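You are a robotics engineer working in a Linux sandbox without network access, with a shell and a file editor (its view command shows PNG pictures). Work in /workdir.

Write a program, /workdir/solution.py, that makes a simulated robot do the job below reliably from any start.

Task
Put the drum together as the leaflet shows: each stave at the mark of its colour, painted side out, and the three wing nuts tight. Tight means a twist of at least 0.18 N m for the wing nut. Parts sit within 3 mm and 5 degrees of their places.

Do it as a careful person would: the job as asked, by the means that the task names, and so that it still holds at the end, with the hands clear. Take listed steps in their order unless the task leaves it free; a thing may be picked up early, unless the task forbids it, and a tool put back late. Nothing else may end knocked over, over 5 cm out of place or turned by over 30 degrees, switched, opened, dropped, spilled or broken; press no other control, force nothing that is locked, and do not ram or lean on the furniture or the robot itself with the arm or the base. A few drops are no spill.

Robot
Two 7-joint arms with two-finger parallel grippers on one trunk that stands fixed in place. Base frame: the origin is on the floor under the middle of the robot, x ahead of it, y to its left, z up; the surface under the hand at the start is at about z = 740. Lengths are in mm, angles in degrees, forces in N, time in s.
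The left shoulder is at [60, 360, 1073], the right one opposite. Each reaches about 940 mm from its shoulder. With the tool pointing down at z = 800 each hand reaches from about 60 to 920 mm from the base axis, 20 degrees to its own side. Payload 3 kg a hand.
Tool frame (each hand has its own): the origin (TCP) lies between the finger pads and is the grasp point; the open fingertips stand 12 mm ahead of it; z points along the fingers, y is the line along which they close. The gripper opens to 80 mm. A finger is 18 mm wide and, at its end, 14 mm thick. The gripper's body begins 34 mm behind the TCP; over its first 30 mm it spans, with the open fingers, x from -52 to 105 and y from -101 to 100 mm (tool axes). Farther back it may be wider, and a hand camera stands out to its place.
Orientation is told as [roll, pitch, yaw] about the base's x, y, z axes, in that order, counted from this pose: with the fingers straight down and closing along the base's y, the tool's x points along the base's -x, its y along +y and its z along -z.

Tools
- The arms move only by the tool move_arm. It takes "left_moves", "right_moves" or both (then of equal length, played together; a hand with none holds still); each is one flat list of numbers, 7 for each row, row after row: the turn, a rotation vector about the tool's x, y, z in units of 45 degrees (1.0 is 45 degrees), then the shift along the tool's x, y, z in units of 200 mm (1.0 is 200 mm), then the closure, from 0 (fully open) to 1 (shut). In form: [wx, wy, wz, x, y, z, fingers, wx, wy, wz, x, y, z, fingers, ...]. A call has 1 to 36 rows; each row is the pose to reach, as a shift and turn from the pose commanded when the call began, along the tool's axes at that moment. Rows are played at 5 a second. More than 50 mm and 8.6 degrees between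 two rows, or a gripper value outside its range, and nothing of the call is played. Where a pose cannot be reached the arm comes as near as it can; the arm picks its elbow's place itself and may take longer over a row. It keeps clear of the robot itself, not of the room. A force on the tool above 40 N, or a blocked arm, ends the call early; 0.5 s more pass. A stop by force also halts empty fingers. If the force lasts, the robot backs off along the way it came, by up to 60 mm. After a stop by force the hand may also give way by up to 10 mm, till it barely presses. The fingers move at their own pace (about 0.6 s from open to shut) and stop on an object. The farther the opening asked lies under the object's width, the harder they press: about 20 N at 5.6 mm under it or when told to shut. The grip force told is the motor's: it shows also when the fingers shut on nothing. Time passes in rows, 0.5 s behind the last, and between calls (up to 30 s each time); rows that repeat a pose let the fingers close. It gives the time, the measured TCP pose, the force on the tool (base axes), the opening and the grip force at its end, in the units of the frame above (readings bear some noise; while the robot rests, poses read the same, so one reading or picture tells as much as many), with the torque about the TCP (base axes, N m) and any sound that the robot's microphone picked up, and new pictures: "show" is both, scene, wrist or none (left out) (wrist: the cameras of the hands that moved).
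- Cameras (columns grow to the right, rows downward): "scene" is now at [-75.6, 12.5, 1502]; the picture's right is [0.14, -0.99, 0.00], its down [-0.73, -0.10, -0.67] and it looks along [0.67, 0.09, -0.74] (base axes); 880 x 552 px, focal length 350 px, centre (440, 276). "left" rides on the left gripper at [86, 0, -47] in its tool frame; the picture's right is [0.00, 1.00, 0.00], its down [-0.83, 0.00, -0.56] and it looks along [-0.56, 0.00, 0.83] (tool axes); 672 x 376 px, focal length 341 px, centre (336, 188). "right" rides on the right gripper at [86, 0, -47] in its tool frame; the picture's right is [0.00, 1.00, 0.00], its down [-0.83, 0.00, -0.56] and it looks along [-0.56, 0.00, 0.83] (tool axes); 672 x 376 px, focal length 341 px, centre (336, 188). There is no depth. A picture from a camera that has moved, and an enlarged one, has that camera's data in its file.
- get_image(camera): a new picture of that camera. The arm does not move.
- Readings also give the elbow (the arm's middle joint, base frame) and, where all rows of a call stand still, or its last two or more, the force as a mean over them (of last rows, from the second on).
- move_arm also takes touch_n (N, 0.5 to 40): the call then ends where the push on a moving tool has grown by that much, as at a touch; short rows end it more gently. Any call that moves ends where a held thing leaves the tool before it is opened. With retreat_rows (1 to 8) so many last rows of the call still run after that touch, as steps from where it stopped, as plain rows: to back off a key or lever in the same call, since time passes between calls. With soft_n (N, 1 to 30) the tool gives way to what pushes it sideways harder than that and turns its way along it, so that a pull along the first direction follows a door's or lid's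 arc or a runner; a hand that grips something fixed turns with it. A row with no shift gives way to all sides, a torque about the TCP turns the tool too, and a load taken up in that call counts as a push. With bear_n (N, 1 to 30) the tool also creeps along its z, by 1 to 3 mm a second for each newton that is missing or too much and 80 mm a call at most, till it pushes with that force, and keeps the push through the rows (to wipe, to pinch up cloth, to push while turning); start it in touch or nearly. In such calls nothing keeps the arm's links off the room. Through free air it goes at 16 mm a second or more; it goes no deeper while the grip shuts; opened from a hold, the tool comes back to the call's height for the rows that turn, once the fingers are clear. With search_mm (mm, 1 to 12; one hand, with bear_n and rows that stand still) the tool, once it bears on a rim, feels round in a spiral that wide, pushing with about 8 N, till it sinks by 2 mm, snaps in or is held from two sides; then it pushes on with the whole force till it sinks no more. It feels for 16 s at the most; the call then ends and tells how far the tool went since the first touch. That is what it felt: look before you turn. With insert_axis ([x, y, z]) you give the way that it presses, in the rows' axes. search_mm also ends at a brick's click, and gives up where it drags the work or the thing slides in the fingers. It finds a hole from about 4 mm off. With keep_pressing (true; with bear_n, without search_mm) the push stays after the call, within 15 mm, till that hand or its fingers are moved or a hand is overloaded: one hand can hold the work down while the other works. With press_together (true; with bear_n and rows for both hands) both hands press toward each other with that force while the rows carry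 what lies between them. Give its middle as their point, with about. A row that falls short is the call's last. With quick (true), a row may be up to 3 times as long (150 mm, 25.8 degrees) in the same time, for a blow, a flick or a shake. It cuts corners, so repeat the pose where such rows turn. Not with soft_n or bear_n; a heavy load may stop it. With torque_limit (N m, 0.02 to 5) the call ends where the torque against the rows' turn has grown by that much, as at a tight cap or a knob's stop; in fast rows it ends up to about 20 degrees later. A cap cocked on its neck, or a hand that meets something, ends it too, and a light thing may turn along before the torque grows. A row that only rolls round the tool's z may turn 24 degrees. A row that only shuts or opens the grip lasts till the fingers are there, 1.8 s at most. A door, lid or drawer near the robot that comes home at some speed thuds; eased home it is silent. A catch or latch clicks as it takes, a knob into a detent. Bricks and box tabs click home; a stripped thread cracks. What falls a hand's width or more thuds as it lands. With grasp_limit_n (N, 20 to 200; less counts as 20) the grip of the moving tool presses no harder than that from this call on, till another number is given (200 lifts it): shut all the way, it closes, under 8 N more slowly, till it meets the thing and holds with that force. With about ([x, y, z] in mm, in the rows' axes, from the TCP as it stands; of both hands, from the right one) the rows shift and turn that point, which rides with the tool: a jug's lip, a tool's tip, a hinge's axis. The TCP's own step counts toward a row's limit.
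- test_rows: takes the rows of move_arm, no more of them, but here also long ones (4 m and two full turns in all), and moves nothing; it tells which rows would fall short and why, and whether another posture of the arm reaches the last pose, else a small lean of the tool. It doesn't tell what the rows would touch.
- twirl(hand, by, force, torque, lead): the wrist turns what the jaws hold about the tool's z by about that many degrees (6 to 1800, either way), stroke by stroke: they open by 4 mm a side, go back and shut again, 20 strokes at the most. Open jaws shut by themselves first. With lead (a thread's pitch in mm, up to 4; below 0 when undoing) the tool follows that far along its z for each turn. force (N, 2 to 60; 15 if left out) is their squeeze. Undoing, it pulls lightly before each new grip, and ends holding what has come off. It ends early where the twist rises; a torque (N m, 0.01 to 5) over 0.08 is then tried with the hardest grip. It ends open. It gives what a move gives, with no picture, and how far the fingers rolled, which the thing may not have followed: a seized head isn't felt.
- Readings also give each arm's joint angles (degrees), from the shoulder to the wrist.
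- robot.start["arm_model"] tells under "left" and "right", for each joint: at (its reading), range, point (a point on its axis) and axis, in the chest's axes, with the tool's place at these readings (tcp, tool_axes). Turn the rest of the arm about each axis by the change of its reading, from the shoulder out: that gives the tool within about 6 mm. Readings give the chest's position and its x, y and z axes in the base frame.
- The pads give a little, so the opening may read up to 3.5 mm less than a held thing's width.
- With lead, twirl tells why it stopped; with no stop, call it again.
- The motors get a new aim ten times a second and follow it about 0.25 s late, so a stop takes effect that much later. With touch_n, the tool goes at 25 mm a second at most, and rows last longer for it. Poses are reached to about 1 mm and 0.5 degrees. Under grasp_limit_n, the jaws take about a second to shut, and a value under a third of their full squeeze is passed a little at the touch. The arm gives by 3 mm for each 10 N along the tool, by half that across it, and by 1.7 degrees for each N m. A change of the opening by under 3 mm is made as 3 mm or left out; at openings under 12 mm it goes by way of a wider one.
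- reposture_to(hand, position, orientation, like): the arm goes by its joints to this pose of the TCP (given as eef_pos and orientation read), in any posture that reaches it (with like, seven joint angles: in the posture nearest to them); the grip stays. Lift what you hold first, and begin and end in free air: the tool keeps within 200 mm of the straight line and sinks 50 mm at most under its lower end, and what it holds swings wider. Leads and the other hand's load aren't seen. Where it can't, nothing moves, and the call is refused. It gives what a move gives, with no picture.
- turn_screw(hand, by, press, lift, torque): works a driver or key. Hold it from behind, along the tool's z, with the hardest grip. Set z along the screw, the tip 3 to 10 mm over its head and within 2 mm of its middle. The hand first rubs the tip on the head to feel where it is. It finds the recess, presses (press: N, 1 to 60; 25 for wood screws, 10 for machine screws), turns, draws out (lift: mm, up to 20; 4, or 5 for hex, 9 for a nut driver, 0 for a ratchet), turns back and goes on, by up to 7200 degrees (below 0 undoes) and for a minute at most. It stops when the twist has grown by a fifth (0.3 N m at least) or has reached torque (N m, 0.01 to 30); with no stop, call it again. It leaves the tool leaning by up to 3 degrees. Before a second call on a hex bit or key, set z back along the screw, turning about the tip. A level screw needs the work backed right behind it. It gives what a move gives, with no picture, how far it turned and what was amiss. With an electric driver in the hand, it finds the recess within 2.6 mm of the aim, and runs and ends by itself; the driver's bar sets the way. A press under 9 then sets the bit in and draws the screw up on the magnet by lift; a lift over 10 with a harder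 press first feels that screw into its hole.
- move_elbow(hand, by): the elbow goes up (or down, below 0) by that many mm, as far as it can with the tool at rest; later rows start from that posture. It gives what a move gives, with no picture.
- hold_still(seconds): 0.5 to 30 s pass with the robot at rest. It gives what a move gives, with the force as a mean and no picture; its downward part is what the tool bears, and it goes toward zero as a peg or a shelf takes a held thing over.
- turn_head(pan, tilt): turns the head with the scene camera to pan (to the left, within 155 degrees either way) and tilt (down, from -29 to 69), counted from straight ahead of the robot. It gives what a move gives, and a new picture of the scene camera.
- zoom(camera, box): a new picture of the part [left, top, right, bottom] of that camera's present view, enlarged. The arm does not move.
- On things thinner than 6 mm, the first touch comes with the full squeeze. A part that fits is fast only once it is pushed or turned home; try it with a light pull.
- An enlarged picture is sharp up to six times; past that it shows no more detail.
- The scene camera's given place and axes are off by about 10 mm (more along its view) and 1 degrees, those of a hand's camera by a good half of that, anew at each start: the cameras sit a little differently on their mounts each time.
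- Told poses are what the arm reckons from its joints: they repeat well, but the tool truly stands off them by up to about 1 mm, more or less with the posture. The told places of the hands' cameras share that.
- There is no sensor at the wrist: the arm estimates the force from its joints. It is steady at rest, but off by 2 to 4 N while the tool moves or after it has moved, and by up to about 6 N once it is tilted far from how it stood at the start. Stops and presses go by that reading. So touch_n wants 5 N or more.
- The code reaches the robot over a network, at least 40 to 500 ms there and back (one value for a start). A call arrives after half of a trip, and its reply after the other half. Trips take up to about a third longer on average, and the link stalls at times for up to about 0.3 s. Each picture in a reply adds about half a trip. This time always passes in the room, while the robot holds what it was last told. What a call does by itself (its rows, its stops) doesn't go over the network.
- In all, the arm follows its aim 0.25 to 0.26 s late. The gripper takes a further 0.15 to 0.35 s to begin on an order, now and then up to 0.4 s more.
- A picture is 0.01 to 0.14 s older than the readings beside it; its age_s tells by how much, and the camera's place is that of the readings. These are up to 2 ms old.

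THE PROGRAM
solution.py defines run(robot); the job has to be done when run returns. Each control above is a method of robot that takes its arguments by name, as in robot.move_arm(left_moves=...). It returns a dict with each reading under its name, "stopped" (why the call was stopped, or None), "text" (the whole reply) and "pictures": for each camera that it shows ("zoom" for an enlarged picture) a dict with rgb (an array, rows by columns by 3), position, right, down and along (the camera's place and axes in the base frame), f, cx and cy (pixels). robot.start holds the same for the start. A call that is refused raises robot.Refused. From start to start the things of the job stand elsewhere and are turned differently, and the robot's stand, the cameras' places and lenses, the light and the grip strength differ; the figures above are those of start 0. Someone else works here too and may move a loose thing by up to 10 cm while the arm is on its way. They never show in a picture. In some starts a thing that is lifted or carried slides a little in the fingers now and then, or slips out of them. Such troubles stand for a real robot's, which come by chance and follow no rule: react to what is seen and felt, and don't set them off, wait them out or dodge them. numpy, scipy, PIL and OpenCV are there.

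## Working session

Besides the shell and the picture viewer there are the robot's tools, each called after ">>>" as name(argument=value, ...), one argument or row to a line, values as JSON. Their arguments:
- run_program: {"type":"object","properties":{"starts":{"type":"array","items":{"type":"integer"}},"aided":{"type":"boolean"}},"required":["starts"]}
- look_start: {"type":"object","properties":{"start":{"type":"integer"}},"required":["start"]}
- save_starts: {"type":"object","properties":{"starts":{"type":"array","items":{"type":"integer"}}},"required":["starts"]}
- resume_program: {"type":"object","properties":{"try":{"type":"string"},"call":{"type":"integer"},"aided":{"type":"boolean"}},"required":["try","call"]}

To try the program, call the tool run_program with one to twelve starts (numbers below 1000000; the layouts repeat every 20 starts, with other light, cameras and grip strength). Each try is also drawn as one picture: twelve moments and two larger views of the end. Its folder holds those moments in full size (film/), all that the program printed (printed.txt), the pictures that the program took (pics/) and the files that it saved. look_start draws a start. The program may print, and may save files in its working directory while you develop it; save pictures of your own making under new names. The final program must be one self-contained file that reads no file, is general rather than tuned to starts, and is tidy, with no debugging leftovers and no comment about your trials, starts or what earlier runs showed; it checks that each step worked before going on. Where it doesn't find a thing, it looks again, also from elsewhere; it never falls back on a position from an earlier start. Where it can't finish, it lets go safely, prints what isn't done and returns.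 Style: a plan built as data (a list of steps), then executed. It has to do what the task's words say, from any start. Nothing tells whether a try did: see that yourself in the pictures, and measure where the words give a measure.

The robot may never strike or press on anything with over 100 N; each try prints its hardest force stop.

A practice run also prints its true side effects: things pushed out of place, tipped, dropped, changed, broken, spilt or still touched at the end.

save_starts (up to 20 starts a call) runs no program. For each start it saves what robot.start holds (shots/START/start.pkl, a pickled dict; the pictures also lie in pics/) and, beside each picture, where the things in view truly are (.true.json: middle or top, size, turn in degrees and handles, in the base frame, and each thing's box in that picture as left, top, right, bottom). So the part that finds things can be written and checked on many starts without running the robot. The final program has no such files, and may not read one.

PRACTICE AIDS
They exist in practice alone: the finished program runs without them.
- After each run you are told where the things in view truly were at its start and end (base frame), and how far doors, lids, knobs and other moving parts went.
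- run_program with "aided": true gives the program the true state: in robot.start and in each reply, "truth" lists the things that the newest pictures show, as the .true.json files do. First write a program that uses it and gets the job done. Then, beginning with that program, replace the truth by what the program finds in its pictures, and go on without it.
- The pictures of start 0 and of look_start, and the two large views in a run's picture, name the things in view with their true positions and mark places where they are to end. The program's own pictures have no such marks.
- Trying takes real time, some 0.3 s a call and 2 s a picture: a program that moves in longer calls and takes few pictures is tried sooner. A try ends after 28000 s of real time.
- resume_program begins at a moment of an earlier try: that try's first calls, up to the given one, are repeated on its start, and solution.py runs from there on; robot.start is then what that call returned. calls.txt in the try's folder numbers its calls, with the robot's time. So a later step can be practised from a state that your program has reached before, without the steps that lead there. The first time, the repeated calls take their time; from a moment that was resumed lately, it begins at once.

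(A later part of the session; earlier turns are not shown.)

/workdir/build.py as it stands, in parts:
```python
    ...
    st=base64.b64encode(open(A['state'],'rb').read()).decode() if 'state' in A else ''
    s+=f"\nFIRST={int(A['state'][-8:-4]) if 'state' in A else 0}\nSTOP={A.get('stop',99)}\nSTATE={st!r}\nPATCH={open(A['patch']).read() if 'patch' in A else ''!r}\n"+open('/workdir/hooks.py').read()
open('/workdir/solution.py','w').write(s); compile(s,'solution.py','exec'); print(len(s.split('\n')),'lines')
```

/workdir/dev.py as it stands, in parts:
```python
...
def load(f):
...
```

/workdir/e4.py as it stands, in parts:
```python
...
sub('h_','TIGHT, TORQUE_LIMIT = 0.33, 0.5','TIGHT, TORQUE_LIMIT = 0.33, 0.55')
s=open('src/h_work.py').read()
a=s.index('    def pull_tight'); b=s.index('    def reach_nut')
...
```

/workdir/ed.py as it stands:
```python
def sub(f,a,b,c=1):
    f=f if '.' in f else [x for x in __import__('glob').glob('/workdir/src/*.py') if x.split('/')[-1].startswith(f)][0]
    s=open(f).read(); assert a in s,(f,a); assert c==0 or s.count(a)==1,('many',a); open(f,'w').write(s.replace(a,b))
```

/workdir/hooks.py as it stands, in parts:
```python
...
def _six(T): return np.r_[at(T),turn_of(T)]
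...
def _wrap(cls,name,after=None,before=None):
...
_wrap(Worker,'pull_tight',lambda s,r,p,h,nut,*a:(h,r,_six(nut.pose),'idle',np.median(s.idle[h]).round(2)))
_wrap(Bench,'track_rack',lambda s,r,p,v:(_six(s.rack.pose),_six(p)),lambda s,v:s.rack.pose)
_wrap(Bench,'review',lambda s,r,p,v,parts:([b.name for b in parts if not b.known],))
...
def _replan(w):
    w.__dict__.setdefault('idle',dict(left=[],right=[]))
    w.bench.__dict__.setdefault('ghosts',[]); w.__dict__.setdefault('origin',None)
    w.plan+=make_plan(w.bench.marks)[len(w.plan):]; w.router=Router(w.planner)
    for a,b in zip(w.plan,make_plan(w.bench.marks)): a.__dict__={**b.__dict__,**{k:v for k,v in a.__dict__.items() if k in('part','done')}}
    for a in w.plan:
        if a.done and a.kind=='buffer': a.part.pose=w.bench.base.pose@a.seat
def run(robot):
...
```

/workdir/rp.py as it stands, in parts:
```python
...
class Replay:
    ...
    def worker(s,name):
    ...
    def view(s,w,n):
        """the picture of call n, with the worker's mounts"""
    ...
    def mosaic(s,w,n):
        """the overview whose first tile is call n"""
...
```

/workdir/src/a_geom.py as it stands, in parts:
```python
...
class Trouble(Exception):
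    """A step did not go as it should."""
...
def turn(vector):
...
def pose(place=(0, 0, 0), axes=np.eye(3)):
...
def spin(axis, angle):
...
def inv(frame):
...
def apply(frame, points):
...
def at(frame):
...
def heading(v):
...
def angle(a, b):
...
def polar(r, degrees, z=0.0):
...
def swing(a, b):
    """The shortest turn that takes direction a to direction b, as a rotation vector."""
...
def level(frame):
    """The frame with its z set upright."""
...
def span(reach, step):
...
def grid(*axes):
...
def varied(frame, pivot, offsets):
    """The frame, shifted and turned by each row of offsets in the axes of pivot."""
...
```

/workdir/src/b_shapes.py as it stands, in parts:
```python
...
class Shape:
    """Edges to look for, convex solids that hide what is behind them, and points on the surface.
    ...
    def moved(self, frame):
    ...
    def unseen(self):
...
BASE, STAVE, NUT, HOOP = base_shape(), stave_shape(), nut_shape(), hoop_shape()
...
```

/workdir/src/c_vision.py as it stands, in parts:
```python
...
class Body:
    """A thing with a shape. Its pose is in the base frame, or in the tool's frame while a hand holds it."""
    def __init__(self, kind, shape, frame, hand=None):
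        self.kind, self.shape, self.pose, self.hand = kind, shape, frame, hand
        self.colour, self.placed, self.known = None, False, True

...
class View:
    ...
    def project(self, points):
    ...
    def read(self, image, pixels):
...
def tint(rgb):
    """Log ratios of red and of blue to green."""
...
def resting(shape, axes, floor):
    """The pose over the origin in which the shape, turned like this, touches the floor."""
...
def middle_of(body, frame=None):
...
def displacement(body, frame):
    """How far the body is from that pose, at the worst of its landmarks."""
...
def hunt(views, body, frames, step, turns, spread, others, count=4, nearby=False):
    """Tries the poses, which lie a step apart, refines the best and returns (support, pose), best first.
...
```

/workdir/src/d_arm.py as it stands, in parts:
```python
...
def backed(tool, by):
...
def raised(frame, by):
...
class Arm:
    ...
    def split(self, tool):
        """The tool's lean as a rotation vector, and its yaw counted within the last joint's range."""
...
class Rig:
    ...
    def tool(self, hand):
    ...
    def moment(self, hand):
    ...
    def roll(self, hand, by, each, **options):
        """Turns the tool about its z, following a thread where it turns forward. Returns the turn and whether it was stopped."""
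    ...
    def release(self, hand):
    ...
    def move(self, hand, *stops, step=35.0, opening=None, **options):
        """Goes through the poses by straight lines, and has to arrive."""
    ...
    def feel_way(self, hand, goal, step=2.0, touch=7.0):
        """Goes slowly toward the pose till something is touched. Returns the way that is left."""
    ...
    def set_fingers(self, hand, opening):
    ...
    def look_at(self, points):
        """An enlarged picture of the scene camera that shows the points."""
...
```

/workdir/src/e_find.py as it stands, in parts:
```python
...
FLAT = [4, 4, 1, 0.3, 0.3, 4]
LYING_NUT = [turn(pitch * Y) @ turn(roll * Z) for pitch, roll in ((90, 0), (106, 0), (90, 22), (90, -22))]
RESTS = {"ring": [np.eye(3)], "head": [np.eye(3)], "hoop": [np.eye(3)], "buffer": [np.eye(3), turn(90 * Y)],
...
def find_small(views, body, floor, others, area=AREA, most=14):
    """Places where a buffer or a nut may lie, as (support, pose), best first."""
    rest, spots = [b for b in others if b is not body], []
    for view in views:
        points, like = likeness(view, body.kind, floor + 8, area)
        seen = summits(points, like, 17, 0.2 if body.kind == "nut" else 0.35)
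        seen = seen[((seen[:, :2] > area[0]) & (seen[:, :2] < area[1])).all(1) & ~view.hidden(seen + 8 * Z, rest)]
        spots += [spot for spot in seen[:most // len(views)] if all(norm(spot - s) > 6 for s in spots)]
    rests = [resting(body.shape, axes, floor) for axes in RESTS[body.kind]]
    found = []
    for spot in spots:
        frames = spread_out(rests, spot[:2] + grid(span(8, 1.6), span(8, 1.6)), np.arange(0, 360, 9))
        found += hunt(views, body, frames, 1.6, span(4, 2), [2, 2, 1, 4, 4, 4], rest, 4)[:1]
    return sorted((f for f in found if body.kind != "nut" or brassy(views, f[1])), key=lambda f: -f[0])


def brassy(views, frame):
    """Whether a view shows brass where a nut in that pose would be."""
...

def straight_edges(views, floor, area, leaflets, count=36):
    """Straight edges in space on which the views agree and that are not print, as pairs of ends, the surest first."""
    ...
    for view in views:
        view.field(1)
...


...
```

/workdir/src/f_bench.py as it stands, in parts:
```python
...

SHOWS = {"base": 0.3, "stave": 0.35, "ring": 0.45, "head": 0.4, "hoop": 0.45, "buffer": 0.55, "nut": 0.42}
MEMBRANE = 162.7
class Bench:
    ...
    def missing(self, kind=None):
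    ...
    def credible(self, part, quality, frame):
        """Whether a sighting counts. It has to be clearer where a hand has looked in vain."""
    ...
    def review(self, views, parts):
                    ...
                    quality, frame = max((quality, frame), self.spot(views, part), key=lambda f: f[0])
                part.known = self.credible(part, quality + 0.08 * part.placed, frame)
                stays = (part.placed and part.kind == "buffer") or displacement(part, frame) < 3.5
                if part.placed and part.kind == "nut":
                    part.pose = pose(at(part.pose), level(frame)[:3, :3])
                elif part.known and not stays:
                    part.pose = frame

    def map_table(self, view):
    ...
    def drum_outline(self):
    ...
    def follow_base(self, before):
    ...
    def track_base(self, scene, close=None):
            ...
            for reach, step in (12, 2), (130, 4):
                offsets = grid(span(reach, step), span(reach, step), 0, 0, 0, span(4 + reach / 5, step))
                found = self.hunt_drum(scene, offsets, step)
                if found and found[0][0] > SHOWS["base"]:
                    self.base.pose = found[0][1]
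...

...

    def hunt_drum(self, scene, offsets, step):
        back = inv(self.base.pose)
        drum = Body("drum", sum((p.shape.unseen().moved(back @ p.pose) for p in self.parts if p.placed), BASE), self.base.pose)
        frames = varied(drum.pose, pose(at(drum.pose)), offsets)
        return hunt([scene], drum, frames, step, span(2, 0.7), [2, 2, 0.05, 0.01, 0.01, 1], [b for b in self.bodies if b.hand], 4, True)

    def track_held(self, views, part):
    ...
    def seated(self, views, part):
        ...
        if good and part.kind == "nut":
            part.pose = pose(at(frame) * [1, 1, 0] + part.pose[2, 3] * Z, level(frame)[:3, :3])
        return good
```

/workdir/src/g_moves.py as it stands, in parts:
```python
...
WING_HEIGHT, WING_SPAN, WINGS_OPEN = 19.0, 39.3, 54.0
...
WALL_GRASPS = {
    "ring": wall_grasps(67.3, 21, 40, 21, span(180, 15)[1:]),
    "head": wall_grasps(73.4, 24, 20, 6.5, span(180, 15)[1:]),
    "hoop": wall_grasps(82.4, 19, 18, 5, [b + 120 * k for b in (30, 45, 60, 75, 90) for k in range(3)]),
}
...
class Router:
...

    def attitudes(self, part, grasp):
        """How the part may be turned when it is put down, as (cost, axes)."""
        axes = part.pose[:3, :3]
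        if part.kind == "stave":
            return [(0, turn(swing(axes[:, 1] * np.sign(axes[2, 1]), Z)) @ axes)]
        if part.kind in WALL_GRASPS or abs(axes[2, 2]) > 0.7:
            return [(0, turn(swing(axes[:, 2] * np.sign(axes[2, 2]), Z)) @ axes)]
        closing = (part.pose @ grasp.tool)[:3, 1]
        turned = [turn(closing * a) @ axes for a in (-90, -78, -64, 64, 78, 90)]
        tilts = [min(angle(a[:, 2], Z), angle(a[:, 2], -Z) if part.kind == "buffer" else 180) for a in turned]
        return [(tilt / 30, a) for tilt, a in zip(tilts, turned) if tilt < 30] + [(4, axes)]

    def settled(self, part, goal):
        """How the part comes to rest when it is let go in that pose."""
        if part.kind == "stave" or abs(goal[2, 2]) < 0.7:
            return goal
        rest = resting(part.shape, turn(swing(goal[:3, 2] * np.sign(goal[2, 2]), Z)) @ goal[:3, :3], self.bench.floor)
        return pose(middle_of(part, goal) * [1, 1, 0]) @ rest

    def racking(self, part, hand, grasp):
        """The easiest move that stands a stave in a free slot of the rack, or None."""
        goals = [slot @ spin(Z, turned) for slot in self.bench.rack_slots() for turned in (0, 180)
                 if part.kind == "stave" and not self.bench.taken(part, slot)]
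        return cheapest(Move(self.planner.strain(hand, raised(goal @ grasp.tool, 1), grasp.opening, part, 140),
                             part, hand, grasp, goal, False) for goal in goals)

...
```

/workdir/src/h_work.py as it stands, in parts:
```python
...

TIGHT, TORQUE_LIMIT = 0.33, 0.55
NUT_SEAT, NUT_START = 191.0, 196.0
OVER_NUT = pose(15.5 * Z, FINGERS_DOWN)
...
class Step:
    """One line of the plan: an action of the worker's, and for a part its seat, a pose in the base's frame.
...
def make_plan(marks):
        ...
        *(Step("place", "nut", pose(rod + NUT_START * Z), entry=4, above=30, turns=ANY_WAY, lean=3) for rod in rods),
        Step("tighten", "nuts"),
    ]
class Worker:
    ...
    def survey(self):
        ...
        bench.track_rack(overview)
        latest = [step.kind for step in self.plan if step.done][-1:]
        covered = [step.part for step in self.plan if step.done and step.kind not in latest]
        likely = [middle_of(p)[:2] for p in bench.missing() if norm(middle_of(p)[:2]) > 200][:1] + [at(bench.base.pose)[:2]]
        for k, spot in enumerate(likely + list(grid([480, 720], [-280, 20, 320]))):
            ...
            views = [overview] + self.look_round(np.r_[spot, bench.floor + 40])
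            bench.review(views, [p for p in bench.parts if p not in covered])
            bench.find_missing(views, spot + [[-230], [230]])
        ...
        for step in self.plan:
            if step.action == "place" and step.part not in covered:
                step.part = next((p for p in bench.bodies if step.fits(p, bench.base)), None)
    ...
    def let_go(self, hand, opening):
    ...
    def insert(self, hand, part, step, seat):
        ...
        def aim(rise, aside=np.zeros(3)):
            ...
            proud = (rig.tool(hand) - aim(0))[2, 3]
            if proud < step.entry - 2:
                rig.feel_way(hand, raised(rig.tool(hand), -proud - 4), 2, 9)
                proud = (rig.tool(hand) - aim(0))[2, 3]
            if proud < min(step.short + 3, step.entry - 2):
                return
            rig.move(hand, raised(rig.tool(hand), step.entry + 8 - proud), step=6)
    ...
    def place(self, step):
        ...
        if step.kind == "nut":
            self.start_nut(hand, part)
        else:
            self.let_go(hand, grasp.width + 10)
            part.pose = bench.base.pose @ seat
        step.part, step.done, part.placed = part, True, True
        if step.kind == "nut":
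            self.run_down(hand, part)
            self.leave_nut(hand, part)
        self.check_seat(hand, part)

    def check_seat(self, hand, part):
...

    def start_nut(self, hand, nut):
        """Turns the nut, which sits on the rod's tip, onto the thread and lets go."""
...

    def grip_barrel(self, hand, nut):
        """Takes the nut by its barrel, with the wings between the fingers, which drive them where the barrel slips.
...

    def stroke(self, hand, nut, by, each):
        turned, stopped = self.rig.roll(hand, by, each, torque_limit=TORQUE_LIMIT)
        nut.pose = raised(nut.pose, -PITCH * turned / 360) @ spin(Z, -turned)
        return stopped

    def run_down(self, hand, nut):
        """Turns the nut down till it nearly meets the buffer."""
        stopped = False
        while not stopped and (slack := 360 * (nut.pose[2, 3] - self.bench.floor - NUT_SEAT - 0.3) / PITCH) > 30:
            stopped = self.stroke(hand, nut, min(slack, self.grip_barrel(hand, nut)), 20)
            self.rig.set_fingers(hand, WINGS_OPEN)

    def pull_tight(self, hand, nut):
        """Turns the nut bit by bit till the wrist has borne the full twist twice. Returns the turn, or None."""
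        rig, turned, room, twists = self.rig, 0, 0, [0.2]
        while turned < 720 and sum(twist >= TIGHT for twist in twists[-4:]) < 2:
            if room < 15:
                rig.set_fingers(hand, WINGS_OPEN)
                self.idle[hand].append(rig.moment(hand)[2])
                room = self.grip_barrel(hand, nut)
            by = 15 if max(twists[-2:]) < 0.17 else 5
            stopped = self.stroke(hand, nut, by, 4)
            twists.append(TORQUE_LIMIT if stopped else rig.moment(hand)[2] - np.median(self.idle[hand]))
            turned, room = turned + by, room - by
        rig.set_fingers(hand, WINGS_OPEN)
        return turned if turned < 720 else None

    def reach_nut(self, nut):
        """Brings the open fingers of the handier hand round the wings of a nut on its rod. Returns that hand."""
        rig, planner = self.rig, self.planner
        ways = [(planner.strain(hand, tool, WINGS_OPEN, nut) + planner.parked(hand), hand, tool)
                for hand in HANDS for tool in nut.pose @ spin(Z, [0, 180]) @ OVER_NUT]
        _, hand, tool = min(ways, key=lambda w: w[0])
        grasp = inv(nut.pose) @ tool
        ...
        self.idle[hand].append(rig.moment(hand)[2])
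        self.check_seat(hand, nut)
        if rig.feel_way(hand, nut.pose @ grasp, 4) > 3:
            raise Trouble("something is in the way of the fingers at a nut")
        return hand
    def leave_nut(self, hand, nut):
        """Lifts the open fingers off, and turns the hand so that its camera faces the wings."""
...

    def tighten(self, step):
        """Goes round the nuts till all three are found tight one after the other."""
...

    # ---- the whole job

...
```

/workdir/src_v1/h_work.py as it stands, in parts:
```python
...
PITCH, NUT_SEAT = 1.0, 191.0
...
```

```bash
cd /workdir && cat > t32.py <<'E'
import re,glob,numpy as np
from scipy.spatial.transform import Rotation as R
for d in sorted(glob.glob('runs/039*')):
    out=[]
    for l in open(d+'/log.txt'):
        m=re.match(r'\s+first_move nut \[(.*?)\]',l)
        if m:
            v=np.array(m.group(1).split(),float); M=R.from_rotvec(v[3:],degrees=True).as_matrix()
            out.append('(%d %d z%d p%d r%d)'%(v[0],v[1],v[2],np.degrees(np.arccos(M[2,2])),np.degrees(np.arcsin(M[2,1]))))
    print(d[9:],*out)
E
python t32.py; cat t31.py; cat t29.py; python - <<'E'
import json,glob
for s in range(20):
    T={}
    for f in glob.glob(f'/workdir/shots/{s}/pics/*.true.json'):
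        for t in json.load(open(f))['things']:
            if 'nut' in t['name'] or 'buffer' in t['name']: T[tuple(t['centre'])]=t
    print(s,[(t['name'][:1],*[round(x) for x in t['centre']]) for t in T.values()])
E
```

```text
start21
start22 (559 -314 z748 p89 r0) (460 -120 z740 p0 r0) (718 -320 z749 p90 r0) (460 -80 z740 p0 r0) (815 -357 z748 p89 r0) (454 -122 z748 p89 r0)
start23 (682 -349 z740 p1 r0) (621 -349 z740 p1 r1) (849 -351 z749 p90 r0) (460 -125 z740 p0 r0)
start24 (635 -237 z740 p0 r0) (691 -238 z748 p89 r0) (505 -85 z740 p0 r0) (850 -173 z748 p89 r0) (510 -90 z740 p0 r0)
start25 (675 -313 z748 p88 r0) (460 -120 z740 p0 r0) (636 -387 z749 p91 r0) (460 -120 z740 p0 r0)
start26
start28 (725 -334 z739 p0 r0) (798 -313 z748 p89 r0) (460 95 z739 p0 r0) (597 99 z931 p0 r0) (584 103 z934 p1 r0) (634 -362 z748 p89 r0) (465 -125 z739 p0 r0)
start35
from t29 import *
ims=[]
for run,kind in (('039_start25','nut'),('039_start35','buffer')):
    R=Replay(run); w=R.worker('00'); b=w.bench; n=[i+1 for i,c in enumerate(R.calls) if c[0]=='zoom'][0]; ov=R.mosaic(w,n)
    for x in b.parts:
        if x.kind==kind: x.known=False
    part=b.missing(kind)[0]
    points,like=likeness(ov,kind,b.floor+8,AREA); S=summits(points,like,17,0.2 if kind=='nut' else .35)
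    print(S[:20,:2].round().tolist()); print(ov.hidden(S[:20]+8*Z,b.bodies)*1)
    F=find_small([ov],part,b.floor,b.bodies); print([(round(q,2),at(f).round().tolist()) for q,f in F])
    if kind=='nut':
        rests=[resting(NUT,a,b.floor) for a in RESTS['nut']]
        fr=spread_out(rests,np.array([913,-276])+grid(span(8,1.6),span(8,1.6)),np.arange(0,360,9))
        H=hunt([ov],part,fr,1.6,span(4,2),[2,2,1,4,4,4],b.bodies,4); print([(round(q,2),six(f).round().tolist()) for q,f in H]); part.pose=H[0][1]; part.known=True; ims.append(overlay(ov,[part],maxw=400))
    else:
        L=[x for x in b.furniture if x.kind=='leaflet']; print([six(x.pose) for x in L]); ims.append(overlay(ov,L[1:],maxw=700,pad=90))
H=max(i.shape[0] for i in ims); Image.fromarray(np.hstack([np.pad(i,((0,H-i.shape[0]),(0,0),(0,0))) for i in ims])).save('v/a.png')
from rp import *
def why(w,hand,tool,opening,part,hover=40):
    arm=w.rig.arms[hand]; b=w.bench
    cloud,tree=b.obstacles(part); gaps,low=hand_gaps(tool,opening,cloud,b.floor); j=arm.posture(tool)
    return f"{hand[0]} lean {angle(tool[:3,2],-Z):.0f} wr {arm.wrist(tool):.0f} str {arm.stretch(tool):.0f} fing {gaps[:4].min():.1f} body {gaps[4:].round()} low {low[4:].min():.0f} room {None if j is None else round(arm.gap(j,tree,b.floor))} => {w.planner.strain(hand,tool,opening,part,hover):.1f}"
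if __name__=='__main__':
    R=Replay('039_start35'); w=R.worker('13_0321'); b=w.bench; p=w.planner; r=w.router
    for x in b.parts:
        if x.kind in('buffer','nut'): print(x.kind,six(x.pose),x.known,x.placed, x.known and not x.placed and len(p.picks(x)))
    R=Replay('039_start26'); print(R.states()); w=R.worker('02_'+R.states()[4][-8:-4]); b=w.bench; p=w.planner; r=w.router
    st=[x for x in b.parts if x.name=='red stave' and not x.placed][0]; print(six(st.pose),st.pose[:3,:3])
    for g in p.grasps(st)[14:]:
        for h in HANDS: print(at(g.tool).round(),g.tool[2,0].round(1),why(w,h,st.pose@g.tool,g.opening,st))
    R=Replay('039_start25'); w=R.worker('00'); n=[i+1 for i,c in enumerate(R.calls) if c[0]=='zoom'][0]; ov=R.mosaic(w,n)
    u=ov.project([913,-276,748]).astype(int); print(u,ov.size); Image.fromarray(cv2.resize(ov.rgb[max(u[1]-150,0):u[1]+150,u[0]-250:u[0]+250],None,fx=1.6,fy=1.6)).save('v/a.png')
0 [('b', 421, -178, 746), ('b', 482, 12, 746), ('b', 474, -97, 746)]
1 [('b', 482, -291, 746), ('b', 401, -306, 746), ('b', 523, -333, 746)]
2 [('b', 689, -379, 746), ('b', 619, -331, 746), ('b', 459, 31, 746)]
3 [('b', 461, -354, 746), ('b', 419, -262, 746), ('b', 853, -296, 746)]
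4 [('b', 483, -259, 746), ('b', 527, -274, 746), ('b', 597, -264, 746)]
5 [('b', 506, -331, 746), ('b', 583, -322, 746), ('b', 571, -361, 746)]
6 [('b', 368, -99, 746), ('b', 529, -175, 746), ('b', 485, -177, 746)]
7 [('b', 702, -336, 746), ('b', 762, -326, 746), ('b', 455, -342, 746)]
8 [('b', 537, -321, 746), ('b', 483, -360, 746), ('b', 696, -384, 746)]
9 [('b', 535, -236, 746), ('b', 736, -260, 746), ('b', 466, -258, 746)]
10 [('b', 448, 24, 746), ('b', 475, -234, 746), ('b', 624, -242, 746)]
11 [('b', 495, -294, 746), ('b', 579, -275, 746), ('b', 622, -272, 746)]
12 [('b', 514, -318, 746), ('b', 365, -231, 746), ('b', 633, -308, 746)]
13 [('b', 504, -306, 746), ('b', 390, -299, 746), ('b', 445, -311, 746)]
14 [('b', 545, -354, 746), ('b', 454, 7, 746), ('b', 798, -351, 746)]
15 [('b', 532, -219, 746), ('b', 516, 65, 746), ('b', 422, -204, 746)]
16 [('b', 454, 52, 746), ('b', 559, -214, 746), ('b', 758, -14, 746)]
17 [('b', 391, 5, 746), ('b', 394, 47, 746), ('b', 396, -312, 746)]
18 [('b', 535, -237, 746), ('b', 437, -247, 746), ('b', 486, -223, 746)]
19 [('b', 388, -80, 746), ('b', 418, 21, 746), ('b', 597, -305, 746)]
```

```bash
cd /workdir && python lq.py 039_start22 "== step 17" 30 | cut -c1-200; python - <<'E'
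import json,glob
for s in range(20):
    T={}
    for f in glob.glob(f'/workdir/shots/{s}/pics/*.true.json'):
        for t in json.load(open(f))['things']:
            if t['name'].startswith('wing') or 'nut' in t['name']: T[tuple(t['centre'])]=t
    if s==0: print({t['name'] for f in glob.glob(f'/workdir/shots/{s}/pics/*.true.json') for t in json.load(open(f))['things']})
E
```

```text
== step 17 nut call 632 t 1130.8
first_move nut [815 -357 748 31 86 -31] 4.62 right grasp [-6 -0 20 0 -99 0] ('stage' [454 -122 748 -39 83 39]) (12.4s)
spot nut 0.7 at [814.1 -358.87 748.04] moved [-0.83 -1.39 -0.27] [0.18 -0.34 0.18] (0.1s)
first_move nut [454 -122 748 -39 83 39] 3.94 left grasp [-6 -0 15 117 0 -137] ('stage' [463 128 744 29 14 -127]) (4.4s)
spot nut 0.29 at [457.62 -117.96 748.45] moved [3.39 3.98 0.05] [-1.43 0.5 -0.98] (0.1s)
!! TROUBLE the nut cannot be taken where it is
== survey call 650 t 1193.6
track_rack [709.15 263.5 739.59 -0.52 -0.2 91.91] [710.05 263.39 739.8 0.1 0.11 92.09] (0.6s)
spot nut 0.59 at [457.45 -117.83 752.76] moved [0.67 0.88 0.01] [-0.27 0.02 -0.24] (0.2s)
spot nut 0.57 at [587.77 98.7 931.16] moved [0.57 0.29 -0.03] [-0.1 0.04 -0.27] (0.1s)
spot nut 0.43 at [731.87 7.35 931.17] moved [-0.2 0.67 -0.03] [-0.08 0.17 -0.05] (0.1s)
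spot nut 0.46 at [731.52 7.34 931.4] moved [-0.54 0.66 0.2] [-0.1 0.14 -0.07] (0.3s)
review (0.7s)
survey +++++++++++++++++-- (2.3s)
== step 17 nut call 664 t 1242.8
!! TROUBLE the nut cannot be taken where it is
== survey call 664 t 1242.8
track_rack [709.15 263.5 739.59 -0.52 -0.2 91.91] [709.15 263.5 739.59 -0.52 -0.2 91.91] (0.6s)
spot nut 0.6 at [457.54 -117.9 752.76] moved [0.77 0.81 0.02] [-0.28 0.02 -0.22] (0.2s)
spot nut 0.56 at [587.85 98.64 931.15] moved [0.58 0.27 -0.03] [-0.06 0.08 -0.03] (0.1s)
spot nut 0.45 at [731.93 7.23 931.19] moved [-0.2 0.58 -0.02] [-0.11 0.02 0.1] (0.1s)
spot nut 0.48 at [731.5 7.21 931.5] moved [-0.64 0.57 0.3] [-0.12 -0.03 0.08] (0.2s)
review (0.7s)
survey +++++++++++++++++-- (2.3s)
== step 17 nut call 678 t 1290.5
!! TROUBLE the nut cannot be taken where it is
== survey call 678 t 1290.5
track_rack [709.15 263.5 739.59 -0.52 -0.2 91.91] [709.15 263.5 739.59 -0.52 -0.2 91.91] (0.6s)
spot nut 0.59 at [457.53 -117.91 752.77] moved [0.76 0.79 0.02] [-0.32 -0.03 -0.28] (0.2s)
spot nut 0.57 at [587.84 98.59 931.15] moved [0.57 0.25 -0.03] [-0.12 0.07 0.08] (0.1s)
{'bearing ring', 'tension hoop', 'white stave', 'drum base', 'drum head', 'buffer', 'red stave', 'blue stave'}
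```

```bash
cd /workdir && cp -r src src_039 && cat > e1.py <<'E'
from ed import sub
# ---- bench
sub('f_','''    def hunt_drum(self, scene, offsets, step):
        back = inv(self.base.pose)
        drum = Body("drum", sum((p.shape.unseen().moved(back @ p.pose) for p in self.parts if p.placed), BASE), self.base.pose)
        frames = varied(drum.pose, pose(at(drum.pose)), offsets)
        return hunt([scene], drum, frames, step, span(2, 0.7), [2, 2, 0.05, 0.01, 0.01, 1], [b for b in self.bodies if b.hand], 4, True)
''','''    def hunt_drum(self, scene, pivot, offsets, step, count):
        """Looks for the base with all that is on it, shifted by the offsets and turned about the pivot."""
        back = inv(self.base.pose)
        shapes = [p.shape.unseen() if p.kind == "nut" else p.shape for p in self.parts if p.placed]
        frames = [back @ p.pose for p in self.parts if p.placed]
        drum = Body("drum", sum(map(Shape.moved, shapes, frames), BASE), self.base.pose)
        return hunt([scene], drum, varied(drum.pose, pose(pivot), offsets), step, span(2, 0.7),
                    [2, 2, 0.05, 0.01, 0.01, 1], [b for b in self.bodies if b.hand], count, True)

    def track_drag(self, scene, nut):
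        """Follows the drum while a hand turns that nut. Returns how far it has turned along."""
        before, axes = self.base.pose, nut.pose[:3, :3]
        found = self.hunt_drum(scene, at(nut.pose), grid(span(3, 1.5), span(3, 1.5), 0, 0, 0, np.arange(-22, 4, 0.8)), 1.5, 2)
        if not found or found[0][0] < SHOWS["base"]:
            raise Trouble("the drum is not where it was")
        self.base.pose = found[0][1]
        self.follow_base(before)
        nut.pose = pose(at(nut.pose), axes)
        return -heading((inv(before) @ self.base.pose)[:, 0])
''')
sub('f_','''                offsets = grid(span(reach, step), span(reach, step), 0, 0, 0, span(4 + reach / 5, step))
                found = self.hunt_drum(scene, offsets, step)
''','''                offsets = grid(span(reach, step), span(reach, step), 0, 0, 0, span(4 + reach / 5, step))
                found = self.hunt_drum(scene, at(before), offsets, step, 4)
''')
sub('f_','''            part.pose = pose(at(frame) * [1, 1, 0] + part.pose[2, 3] * Z, level(frame)[:3, :3])''','''            part.pose = pose(at(part.pose), level(frame)[:3, :3])''')
sub('f_','''                part.known = self.credible(part, quality + 0.08 * part.placed, frame)
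                stays = (part.placed and part.kind == "buffer") or displacement(part, frame) < 3.5
                if part.placed and part.kind == "nut":
                    part.pose = pose(at(part.pose), level(frame)[:3, :3])
                elif part.known and not stays:
''','''                part.known = self.credible(part, quality + 0.08 * part.placed, frame)
                stays = (part.placed and part.kind == "buffer") or displacement(part, frame) < 3.5
                if part.placed and part.kind == "nut":
                    part.pose = pose(at(part.pose), level(frame)[:3, :3])
                    part.known = part.known or brassy(views, part.pose)
                elif part.known and not stays:
''')
sub('f_','"nut": 0.42}','"nut": 0.34}')
sub('c_','self.colour, self.placed, self.known = None, False, True','self.colour, self.known, self.placed, self.covered = None, True, False, False')
# ---- work
sub('h_','TIGHT, TORQUE_LIMIT = 0.33, 0.55\n','FULL_TWIST, DRAG = 0.55, 2.5\n')
sub('h_','''        Step("tighten", "nuts"),''','''        Step("run_down", "running down of the nuts"),
        Step("tighten", "tightening of the nuts"),''')
sub('h_','''        latest = [step.kind for step in self.plan if step.done][-1:]
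        covered = [step.part for step in self.plan if step.done and step.kind not in latest]
''','')
sub('h_','[p for p in bench.parts if p not in covered]','[p for p in bench.parts if not p.covered]')
sub('h_','''if step.action == "place" and step.part not in covered:''','''if step.action == "place" and not (step.part and step.part.covered):''')
sub('h_','''            if proud < step.entry - 2:
                rig.feel_way(hand, raised(rig.tool(hand), -proud - 4), 2, 9)
                proud = (rig.tool(hand) - aim(0))[2, 3]
            if proud < min(step.short + 3, step.entry - 2):
''','''            if proud < step.entry - 2:
                rig.feel_way(hand, raised(rig.tool(hand), -proud - 4), 2, 9)
                proud = (rig.tool(hand) - aim(0))[2, 3]
            if proud < step.short + 2.9:
''')
sub('h_','''            self.start_nut(hand, part)
        else:
            self.let_go(hand, grasp.width + 10)
            part.pose = bench.base.pose @ seat
        step.part, step.done, part.placed = part, True, True
        if step.kind == "nut":
            self.run_down(hand, part)
            self.leave_nut(hand, part)
        self.check_seat(hand, part)
''','''            self.start_nut(hand, part, seat)
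        else:
            self.let_go(hand, grasp.width + 10)
            part.pose = bench.base.pose @ seat
        step.part, step.done, part.placed = part, True, True
        self.check_seat(hand, part)
        for earlier in self.plan[:self.plan.index(step)]:
            earlier.part.covered |= earlier.kind != step.kind
''')
s=open('src/h_work.py').read()
a=s.index('    def start_nut('); b=s.index('    def grip_barrel(')
s=s[:a]+'''    def start_nut(self, hand, nut, seat):
        """Turns the nut, which sits on the rod's tip, onto the thread and leaves it."""
        turned, _ = self.rig.roll(hand, 250, 12, bear_n=5)
        self.rig.release(hand)
        nut.pose = pose(at(self.bench.base.pose @ seat) - PITCH * turned / 360 * Z, level(nut.pose)[:3, :3])
        self.rig.set_fingers(hand, WINGS_OPEN)
        self.leave_nut(hand, nut)

'''+s[b:]
a=s.index('    def stroke('); b=s.index('    def reach_nut(')
s=s[:a]+'''    def stroke(self, hand, nut, by, each):
        """Turns the gripped nut on. Tells whether the twist stopped the hand."""
        turned, stopped = self.rig.roll(hand, by, each, torque_limit=FULL_TWIST)
        sinks = np.clip(nut.pose[2, 3] - self.bench.floor - NUT_SEAT, 0, PITCH * turned / 360)
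        nut.pose = raised(nut.pose, -sinks) @ spin(Z, -turned)
        return stopped

    def slack(self, nut):
        """How far the nut can be turned before it may meet its buffer."""
        return 360 * (nut.pose[2, 3] - self.bench.floor - NUT_SEAT - 0.3) / PITCH

    def pull_tight(self, hand, nut):
        """Turns the nut bit by bit till the wrist bears the full twist or the whole drum turns along.

        The drum takes well over the twist that is asked to be turned on the table. Returns the nut's own turn, or None.
        """
        rig, bench = self.rig, self.bench
        turned, room, dragged, twists = 0, 0, 0, [0.2, 0.2]
        while dragged < DRAG and min(twists[-3:]) < FULL_TWIST and turned < 1200:
            if room < 20:
                rig.set_fingers(hand, WINGS_OPEN)
                self.idle[hand].append(rig.moment(hand)[2])
                room, dragged = self.grip_barrel(hand, nut), 0
                bench.track_drag(rig.look_at(bench.drum_outline()), nut)
            by = 20 if max(twists[-2:]) < 0.12 else 5 if dragged > 1 else 9
            stopped = self.stroke(hand, nut, by, 4)
            twists.append(max(rig.moment(hand)[2] - np.median(self.idle[hand]), 0.2 * stopped))
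            dragged += bench.track_drag(rig.look_at(bench.drum_outline()), nut)
            turned, room = turned + by, room - by
        rig.set_fingers(hand, WINGS_OPEN)
        return turned - dragged if turned < 1200 else None

'''+s[b:]
a=s.index('    def tighten('); b=s.index('    # ---- the whole job')
s=s[:a]+'''    def nuts(self):
        return [step.part for step in self.plan if step.kind == "nut"]

    def run_down(self, step):
        """Turns each nut down till it nearly meets its buffer, so that the hoop stays level."""
        for nut in reversed(self.nuts()):
            if self.slack(nut) > 30:
                hand, stopped = self.reach_nut(nut), False
                while self.slack(nut) > 30 and not stopped:
                    stopped = self.stroke(hand, nut, min(self.slack(nut), self.grip_barrel(hand, nut)), 20)
                    self.rig.set_fingers(hand, WINGS_OPEN)
                self.leave_nut(hand, nut)
        step.done = True

    def tighten(self, step):
        """Goes round the nuts till one has been pulled tight and the other two are found tight after it."""
        firm = 0
        for nut in self.nuts() * 4:
            hand = self.reach_nut(nut)
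            turned = self.pull_tight(hand, nut)
            self.leave_nut(hand, nut)
            firm = 0 if turned is None else firm + 1 if turned < 60 else 1
            if firm == 3:
                step.done = True
                return
        raise Trouble("the nuts do not get tight")

'''+s[b:]
open('src/h_work.py','w').write(s)
sub('h_','''        self.check_seat(hand, nut)
        if rig.feel_way(hand, nut.pose @ grasp, 4) > 3:''','''        self.check_seat(hand, nut)
        rig.move(hand, backed(nut.pose @ grasp, 28))
        if rig.feel_way(hand, nut.pose @ grasp, 4) > 3:''')
# ---- attitudes
s=open('src/g_moves.py').read()
a=s.index('    def attitudes('); b=s.index('    def racking(')
s=s[:a]+'''    def attitudes(self, part, grasp):
        """How the part may be turned when it is put down, as (cost, axes). A small one is set upright where that can be done."""
        axes = part.pose[:3, :3]
        if part.kind == "stave":
            return [(0, turn(swing(axes[:, 1] * np.sign(axes[2, 1]), Z)) @ axes)]
        ends = [axes[:, 2], -axes[:, 2]] if part.kind == "buffer" else [axes[:, 2]]
        if part.kind in WALL_GRASPS or max(end[2] for end in ends) > 0.7:
            return [(0, turn(swing(axes[:, 2] * np.sign(axes[2, 2]), Z)) @ axes)]
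        closing = (part.pose @ grasp.tool)[:3, 1]
        out = [(4, turn(swing(axes[:, 2], polar(1, heading(axes[:, 2]), 0.14 * (part.kind == "nut")))) @ axes)]
        if abs(closing @ axes[:, 2]) < 0.5:
            for end, tilt in itertools.product(ends, (0, 12, 26)):
                way = closing * np.sign(np.cross(end, Z) @ closing)
                out.append((tilt / 30, turn(way * (angle(end, Z) - tilt)) @ axes))
        return sorted(out, key=lambda o: o[0])

    def settled(self, part, goal):
        """How the part comes to rest when it is let go in that pose."""
        if part.kind == "stave":
            return goal
        way = Z * np.sign(goal[2, 2]) if abs(goal[2, 2]) > 0.7 else goal[:3, 2] * [1, 1, 0]
        rest = resting(part.shape, turn(swing(goal[:3, 2], way)) @ goal[:3, :3], self.bench.floor)
        return pose(middle_of(part, goal) * [1, 1, 0]) @ rest

'''+s[b:]
open('src/g_moves.py','w').write(s)
sub('e_','((90, 0), (106, 0), (90, 22), (90, -22))','((90, 0), (116, 0), (90, 22), (90, -22))')
sub('hooks.py',"_wrap(Bench,'track_rack'","_wrap(Bench,'track_drag',lambda s,r,p,*a:(round(r,2),_six(s.base.pose)))\n_wrap(Bench,'track_rack'")
sub('hooks.py',"    for a in w.plan:\n","    for p in w.bench.parts: p.__dict__.setdefault('covered',p.placed and p.kind!=[s.kind for s in w.plan if s.done][-1])\n    for a in w.plan:\n")
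E
python e1.py && python build.py state=runs/039_start23/state_18_0652.bin
```

```text
2224 lines
```

>>> resume_program(
  try="runs/039_start23",
  call=652,
)

```text
start 23: the program ran to its end; ended at 1651 s after 306 calls; force stops 0; side effects: none; picture: runs/040_start23/film.png
truly, at the start (base frame, mm): drum base middle [644.0, 5.0, 840.0], turned -90.0 degrees; red stave middle [672.0, 350.0, 814.0], turned -100.0 degrees; white stave middle [703.0, 265.0, 814.0], turned -100.0 degrees; blue stave middle [735.0, 180.0, 814.0], turned -100.0 degrees; red stave middle [690.0, 188.0, 814.0], turned -100.0 degrees; white stave middle [762.0, 334.0, 814.0], turned -100.0 degrees; blue stave middle [658.0, 273.0, 814.0], turned -100.0 degrees; red stave middle [749.0, 257.0, 814.0], turned -100.0 degrees; white stave middle [645.0, 196.0, 814.0], turned -100.0 degrees; blue stave middle [717.0, 342.0, 814.0], turned -100.0 degrees; bearing ring middle [536.0, -220.0, 750.0], turned -179.0 degrees; drum head middle [725.0, -200.0, 751.0], turned -90.0 degrees; tension hoop middle [544.0, 267.0, 748.0], turned -60.0 degrees; buffer middle [461.0, -354.0, 746.0], turned -69.0 degrees; buffer middle [419.0, -261.0, 746.0], turned -5.0 degrees; buffer middle [853.0, -296.0, 746.0], turned 162.0 degrees
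truly, at the end (base frame, mm): drum base middle [635.0, 10.0, 840.0], turned -119.0 degrees; white stave middle [560.0, 4.0, 820.0], turned -79.0 degrees; blue stave middle [600.0, 77.0, 820.0], turned -159.0 degrees; red stave middle [624.0, -48.0, 820.0], turned 1.0 degrees; blue stave middle [583.0, -33.0, 820.0], turned -39.0 degrees; red stave middle [567.0, 48.0, 820.0], turned -119.0 degrees; white stave middle [644.0, 77.0, 820.0], turned 160.0 degrees; bearing ring middle [624.0, 17.0, 889.0], turned -162.0 degrees; drum head middle [626.0, 16.0, 905.0], turned -87.0 degrees; tension hoop middle [635.0, 11.0, 911.0], turned -119.0 degrees; buffer middle [710.0, -31.0, 925.0], turned -140.0 degrees; buffer middle [622.0, 116.0, 925.0], turned -3.0 degrees; buffer middle [538.0, -34.0, 925.0], turned 172.0 degrees; wing nut middle [621.0, 116.0, 943.0], turned 75.0 degrees; wing nut middle [710.0, -31.0, 943.0], turned -89.0 degrees; wing nut middle [538.0, -34.0, 943.0], turned 91.0 degrees
[]
```

```bash
cd /workdir && cat > tq.py <<'E'
import sys,re
for run in sys.argv[1:]:
  M=[]
  for l in open(f'/workdir/runs/{run}/log.txt'):
    if l.startswith('== step 19'): M=[]
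    if 'torque_limit' in l: M.append(re.search(r' M \[[^,]*, [^,]*, ([^\]]*)\]',l).group(1)+('!' if 'stopped' in l else ''))
    if l.startswith('  track_drag'): M.append('(%.1f)'%float(l.split()[1]))
    if 'pull_tight' in l: print(re.sub(r'\s+',' ',l)[11:62],len(M),''.join(x if x[0]=='(' else ' '+x for x in M[-18:])); M=[]
    if 'EXP' in l or 'TROUBLE' in l: print(l.strip())
E
python tq.py 040_start23; grep track_drag runs/040_start23/log.txt | tail -3
```

```text
 left 595.4766479274762 [723.09 4.07 931.05 0. -0.  86 (0.0)(-0.1) 0.34(0.0) 0.3(-0.0) 0.31(0.0) 0.38(0.0) 0.46(0.1) 0.68(0.2) 0.64(0.3) 0.47(3.9)
 left 225.98914911286593 [588.98 109.81 931.16 -0.  46  0.04(-0.0) 0.18(-0.0) 0.09(0.0) 0.16(0.0) 0.22(0.0) 0.2(0.0) 0.15(0.0) 0.35(0.0) 0.59(4.9)
 left 430.9291043189259 [547.74 -54.4 931.47 0. -0. 71 (0.0) 0.03(0.0)(0.0) 0.15(-0.0) 0.28(0.1) 0.05(-0.1) 0.31(-0.0) 0.15(0.1) 0.45(0.1) 0.07!(6.9)
 left 13.572133649591457 [718.44 -24.92 930.77 0. - 5 (-0.3) 0.3(-0.0) 0.25(4.5)
 left 14.18497787612542 [622.68 115.71 930.55 0. 0. 5 (0.1) 0.18(-0.0) 0.57(3.8)
  track_drag 0.08 [629.28  16.46 739.81  -0.     0.01 -25.27] (1.0s)
  track_drag -0.01 [629.32  16.55 739.82  -0.02   0.01 -25.26] (1.0s)
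  track_drag 3.83 [624.03  16.53 739.84  -0.02   0.01 -29.09] (1.0s)
```

```bash
cd /workdir && cat > e2.py <<'E'
from ed import sub
s=open('src/h_work.py').read()
a=s.index('        turned, room, dragged, twists = 0'); b=s.index('    def reach_nut(')
s=s[:a]+'''        turned, room, unseen, drag, twists = 0, 0, 0, 0, [0.2, 0.2]
        while drag < DRAG and min(twists[-3:]) < FULL_TWIST and turned < 1200:
            if room < 20:
                rig.set_fingers(hand, WINGS_OPEN)
                self.idle[hand].append(rig.moment(hand)[2])
                room = self.grip_barrel(hand, nut)
                bench.track_drag(nut, unseen)
                unseen = 0
            by = np.interp(max(twists[-2:]), [0.1, 0.2, 0.35], [20, 10, 5])
            stopped = self.stroke(hand, nut, by, 4)
            twists.append(max(rig.moment(hand)[2] - np.median(self.idle[hand]), 0.2 * stopped))
            turned, room, unseen = turned + by, room - by, unseen + by
            if max(twists[-2:]) > 0.1:
                drag, unseen = bench.track_drag(nut, unseen), 0
        rig.set_fingers(hand, WINGS_OPEN)
        return turned - drag if turned < 1200 else None

'''+s[b:]
open('src/h_work.py','w').write(s)
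sub('h_','FULL_TWIST, DRAG = 0.55, 2.5','FULL_TWIST, DRAG = 0.55, 1.5')
sub('f_','''    def track_drag(self, scene, nut):
        """Follows the drum while a hand turns that nut. Returns how far it has turned along."""
        before, axes = self.base.pose, nut.pose[:3, :3]
        found = self.hunt_drum(scene, at(nut.pose), grid(span(3, 1.5), span(3, 1.5), 0, 0, 0, np.arange(-22, 4, 0.8)), 1.5, 2)
''','''    def track_drag(self, nut, turned):
        """Follows the drum after a hand has turned that nut by so much. Returns how far the drum has turned along."""
        before, axes = self.base.pose, nut.pose[:3, :3]
        offsets = grid(span(3, 1.5), span(3, 1.5), 0, 0, 0, np.arange(-turned - 4, 4, 0.8))
        found = self.hunt_drum(self.rig.look_at(self.drum_outline()), at(nut.pose), offsets, 1.5, 2)
''')
E
python e2.py; cat > t33.py <<'E'
from rp import *
import sys
def shade(view,body,frame):
    pts=apply(frame,0.4*body.shape.cloud.mean(0)+0.6*body.shape.cloud); c=view.read(view.rgb,view.project(pts)[None])[0].astype(float)
    ring=middle_of(body,frame)*[1,1,0]+polar(26,span(180,10),740); g=view.read(view.rgb,view.project(ring)[None])[0].astype(float)
    return np.median(c,0).round(),np.median(g,0).round(),np.percentile(c.max(1),[20,50,80]).round()
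for run in sys.argv[1:]:
    R=Replay(run); w=R.worker('00'); b=w.bench; n=[i+1 for i,c in enumerate(R.calls) if c[0]=='zoom'][0]; ov=R.mosaic(w,n)
    for kind in 'buffer','nut':
        for x in b.parts:
            if x.kind==kind: x.known=False
        part=b.missing(kind)[0]
        F=find_small([ov],part,b.floor,b.bodies)
        for q,f in F[:6]: print(run[4:],kind,round(q,2),middle_of(part,f).round(),round(f[2,2],1),*shade(ov,part,f))
E
python t33.py 039_start35 039_start25 039_start21 039_start28
```

```text
start35 buffer 0.81 [967. -79. 750.] -0.1 [130. 136. 128.] [130. 133. 123.] [133. 136. 138.]
start35 buffer 0.79 [900. -66. 749.] -0.1 [137. 138. 128.] [120. 123. 113.] [135. 138. 140.]
start35 buffer 0.79 [ 423. -204.  746.] 1.0 [42. 45. 46.] [116.  98.  67.] [24. 46. 49.]
start35 buffer 0.75 [ 533. -219.  746.] 1.0 [46. 52. 54.] [110.  95.  70.] [18. 54. 57.]
start35 buffer 0.73 [517.  66. 745.] 1.0 [33. 37. 36.] [90. 74. 48.] [17. 37. 40.]
start35 buffer 0.46 [ 661. -413.  750.] -0.0 [46. 37. 39.] [112. 136. 119.] [33. 48. 66.]
start35 nut 0.59 [ 698. -240.  749.] 1.0 [100.  84.  46.] [118. 107.  86.] [ 66. 100. 198.]
start35 nut 0.57 [ 608. -246.  748.] 0.0 [102.  86.  34.] [111.  96.  70.] [ 80. 102. 183.]
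start35 nut 0.49 [ 888. -178.  748.] 0.0 [73. 46.  6.] [113. 106.  86.] [ 61.  73. 216.]
start35 nut 0.11 [458. -80. 748.] -0.4 [44. 23.  8.] [83. 63. 48.] [38. 44. 54.]
start25 buffer 0.75 [ 572. -363.  746.] 1.0 [44. 47. 52.] [106.  90.  70.] [20. 52. 59.]
start25 buffer 0.74 [ 507. -333.  746.] 1.0 [44. 48. 51.] [102.  88.  67.] [17. 51. 54.]
start25 buffer 0.74 [ 584. -324.  746.] 1.0 [40. 44. 47.] [106.  92.  73.] [17. 47. 61.]
start25 buffer 0.45 [584. 475. 746.] 1.0 [29. 31. 33.] [117. 118. 107.] [24. 33. 35.]
start25 buffer 0.36 [879. 608. 750.] 0.0 [84. 86. 84.] [83. 85. 80.] [ 58.  86. 110.]
start25 buffer 0.34 [ 865. -214.  750.] 0.0 [126. 125. 119.] [118. 110.  95.] [111. 126. 131.]
start25 nut 0.49 [ 628. -383.  748.] -0.0 [67. 45.  6.] [99. 95. 76.] [ 60.  67. 180.]
start25 nut 0.48 [ 677. -322.  748.] 0.0 [149. 124.  53.] [115. 106.  86.] [100. 149. 197.]
start25 nut 0.4 [ 915. -281.  748.] -0.0 [134. 112.  48.] [119. 113.  96.] [ 62. 134. 185.]
start25 nut 0.27 [758. 604. 749.] 0.0 [47. 36.  4.] [58. 46. 21.] [42. 47. 53.]
start25 nut 0.19 [820. 599. 748.] 0.0 [88. 67.  5.] [71. 55.  7.] [84. 88. 89.]
start25 nut 0.13 [795. 577. 749.] 1.0 [70. 54.  4.] [59. 46.  9.] [64. 70. 78.]
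start21 buffer 0.79 [ 402. -306.  746.] 1.0 [45. 47. 47.] [119.  97.  66.] [25. 48. 51.]
start21 buffer 0.75 [ 484. -291.  746.] 1.0 [47. 48. 50.] [119.  99.  71.] [18. 50. 53.]
start21 buffer 0.74 [ 524. -334.  746.] 1.0 [49. 52. 52.] [125. 108.  77.] [22. 52. 57.]
start21 buffer 0.56 [ 609. -463.  750.] 0.0 [54. 50. 47.] [115. 138. 120.] [35. 54. 74.]
start21 buffer 0.45 [533. 528. 746.] 1.0 [34. 35. 34.] [135. 133. 112.] [30. 35. 39.]
start21 buffer 0.36 [334. 470. 750.] -0.0 [84. 71. 39.] [119.  93.  59.] [82. 84. 93.]
start21 nut 0.54 [ 673. -302.  749.] 1.0 [100.  78.  31.] [117. 102.  77.] [ 65. 100. 186.]
start21 nut 0.53 [ 730. -282.  748.] 0.0 [112.  86.  31.] [112.  98.  74.] [ 78. 112. 198.]
start21 nut 0.53 [ 592. -273.  748.] 0.0 [80. 50. 12.] [114.  97.  72.] [ 68.  80. 174.]
start21 nut 0.25 [ 406. -133.  748.] -0.5 [57. 29.  9.] [90. 65. 50.] [48. 57. 64.]
start28 buffer 0.74 [ 485. -361.  745.] 1.0 [46. 52. 54.] [127. 110.  79.] [24. 54. 62.]
start28 buffer 0.73 [ 539. -322.  745.] 1.0 [47. 52. 54.] [122. 107.  81.] [19. 54. 63.]
start28 buffer 0.71 [ 698. -385.  745.] 1.0 [58. 66. 69.] [124. 114.  91.] [24. 69. 73.]
start28 buffer 0.55 [ 364. -235.  750.] 0.0 [69. 55. 43.] [72. 57. 40.] [68. 69. 70.]
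start28 buffer 0.47 [584. 476. 746.] 1.0 [34. 38. 38.] [133. 138. 124.] [29. 39. 42.]
start28 buffer 0.25 [ 777. -321.  745.] 1.0 [67. 56. 40.] [115. 107.  89.] [43. 67. 91.]
start28 nut 0.53 [ 639. -369.  748.] 0.0 [122.  98.  40.] [121. 108.  79.] [ 87. 122. 200.]
start28 nut 0.51 [ 725. -334.  748.] 1.0 [158. 141.  74.] [117. 107.  85.] [ 73. 158. 198.]
start28 nut 0.51 [ 796. -322.  748.] 0.0 [121. 101.  40.] [116. 107.  90.] [ 90. 121. 163.]
start28 nut 0.21 [759. 588. 748.] -0.6 [61. 49.  5.] [70. 58. 35.] [31. 61. 63.]
start28 nut 0.19 [816. 578. 749.] 0.0 [68. 53.  5.] [69. 55.  8.] [64. 68. 71.]
```

```bash
cd /workdir && cat > e3.py <<'E'
from ed import sub
s=open('src/e_find.py').read()
a=s.index('    return sorted((f for f in found if body.kind != "nut"'); b=s.index('def straight_edges(')
s=s[:a]+'''    return sorted((f for f in found if any(has_colour(view, body, f[1]) for view in views)), key=lambda f: -f[0])


def has_colour(view, body, frame):
    """Whether the view shows brass where a nut in that pose would be, or black where a buffer would."""
    points = apply(frame, 0.3 * body.shape.cloud.mean(0) + 0.7 * body.shape.cloud)
    colours, ground = (view.read(view.rgb, view.project(p)[None])[0] for p in (points, points.mean(0) + polar(26, span(180, 10))))
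    red, blue = tint(colours).T
    match = (blue < -0.7) & (red < 0.6) if body.kind == "nut" else colours.max(1) < 0.62 * np.median(ground.max(1))
    return match.mean() > 0.3


'''+s[b:]
open('src/e_find.py','w').write(s)
sub('f_','part.known = part.known or brassy(views, part.pose)','part.known = part.known or any(has_colour(view, part, part.pose) for view in views)')
E
python e3.py; python build.py stop=0
```

```text
2229 lines
```

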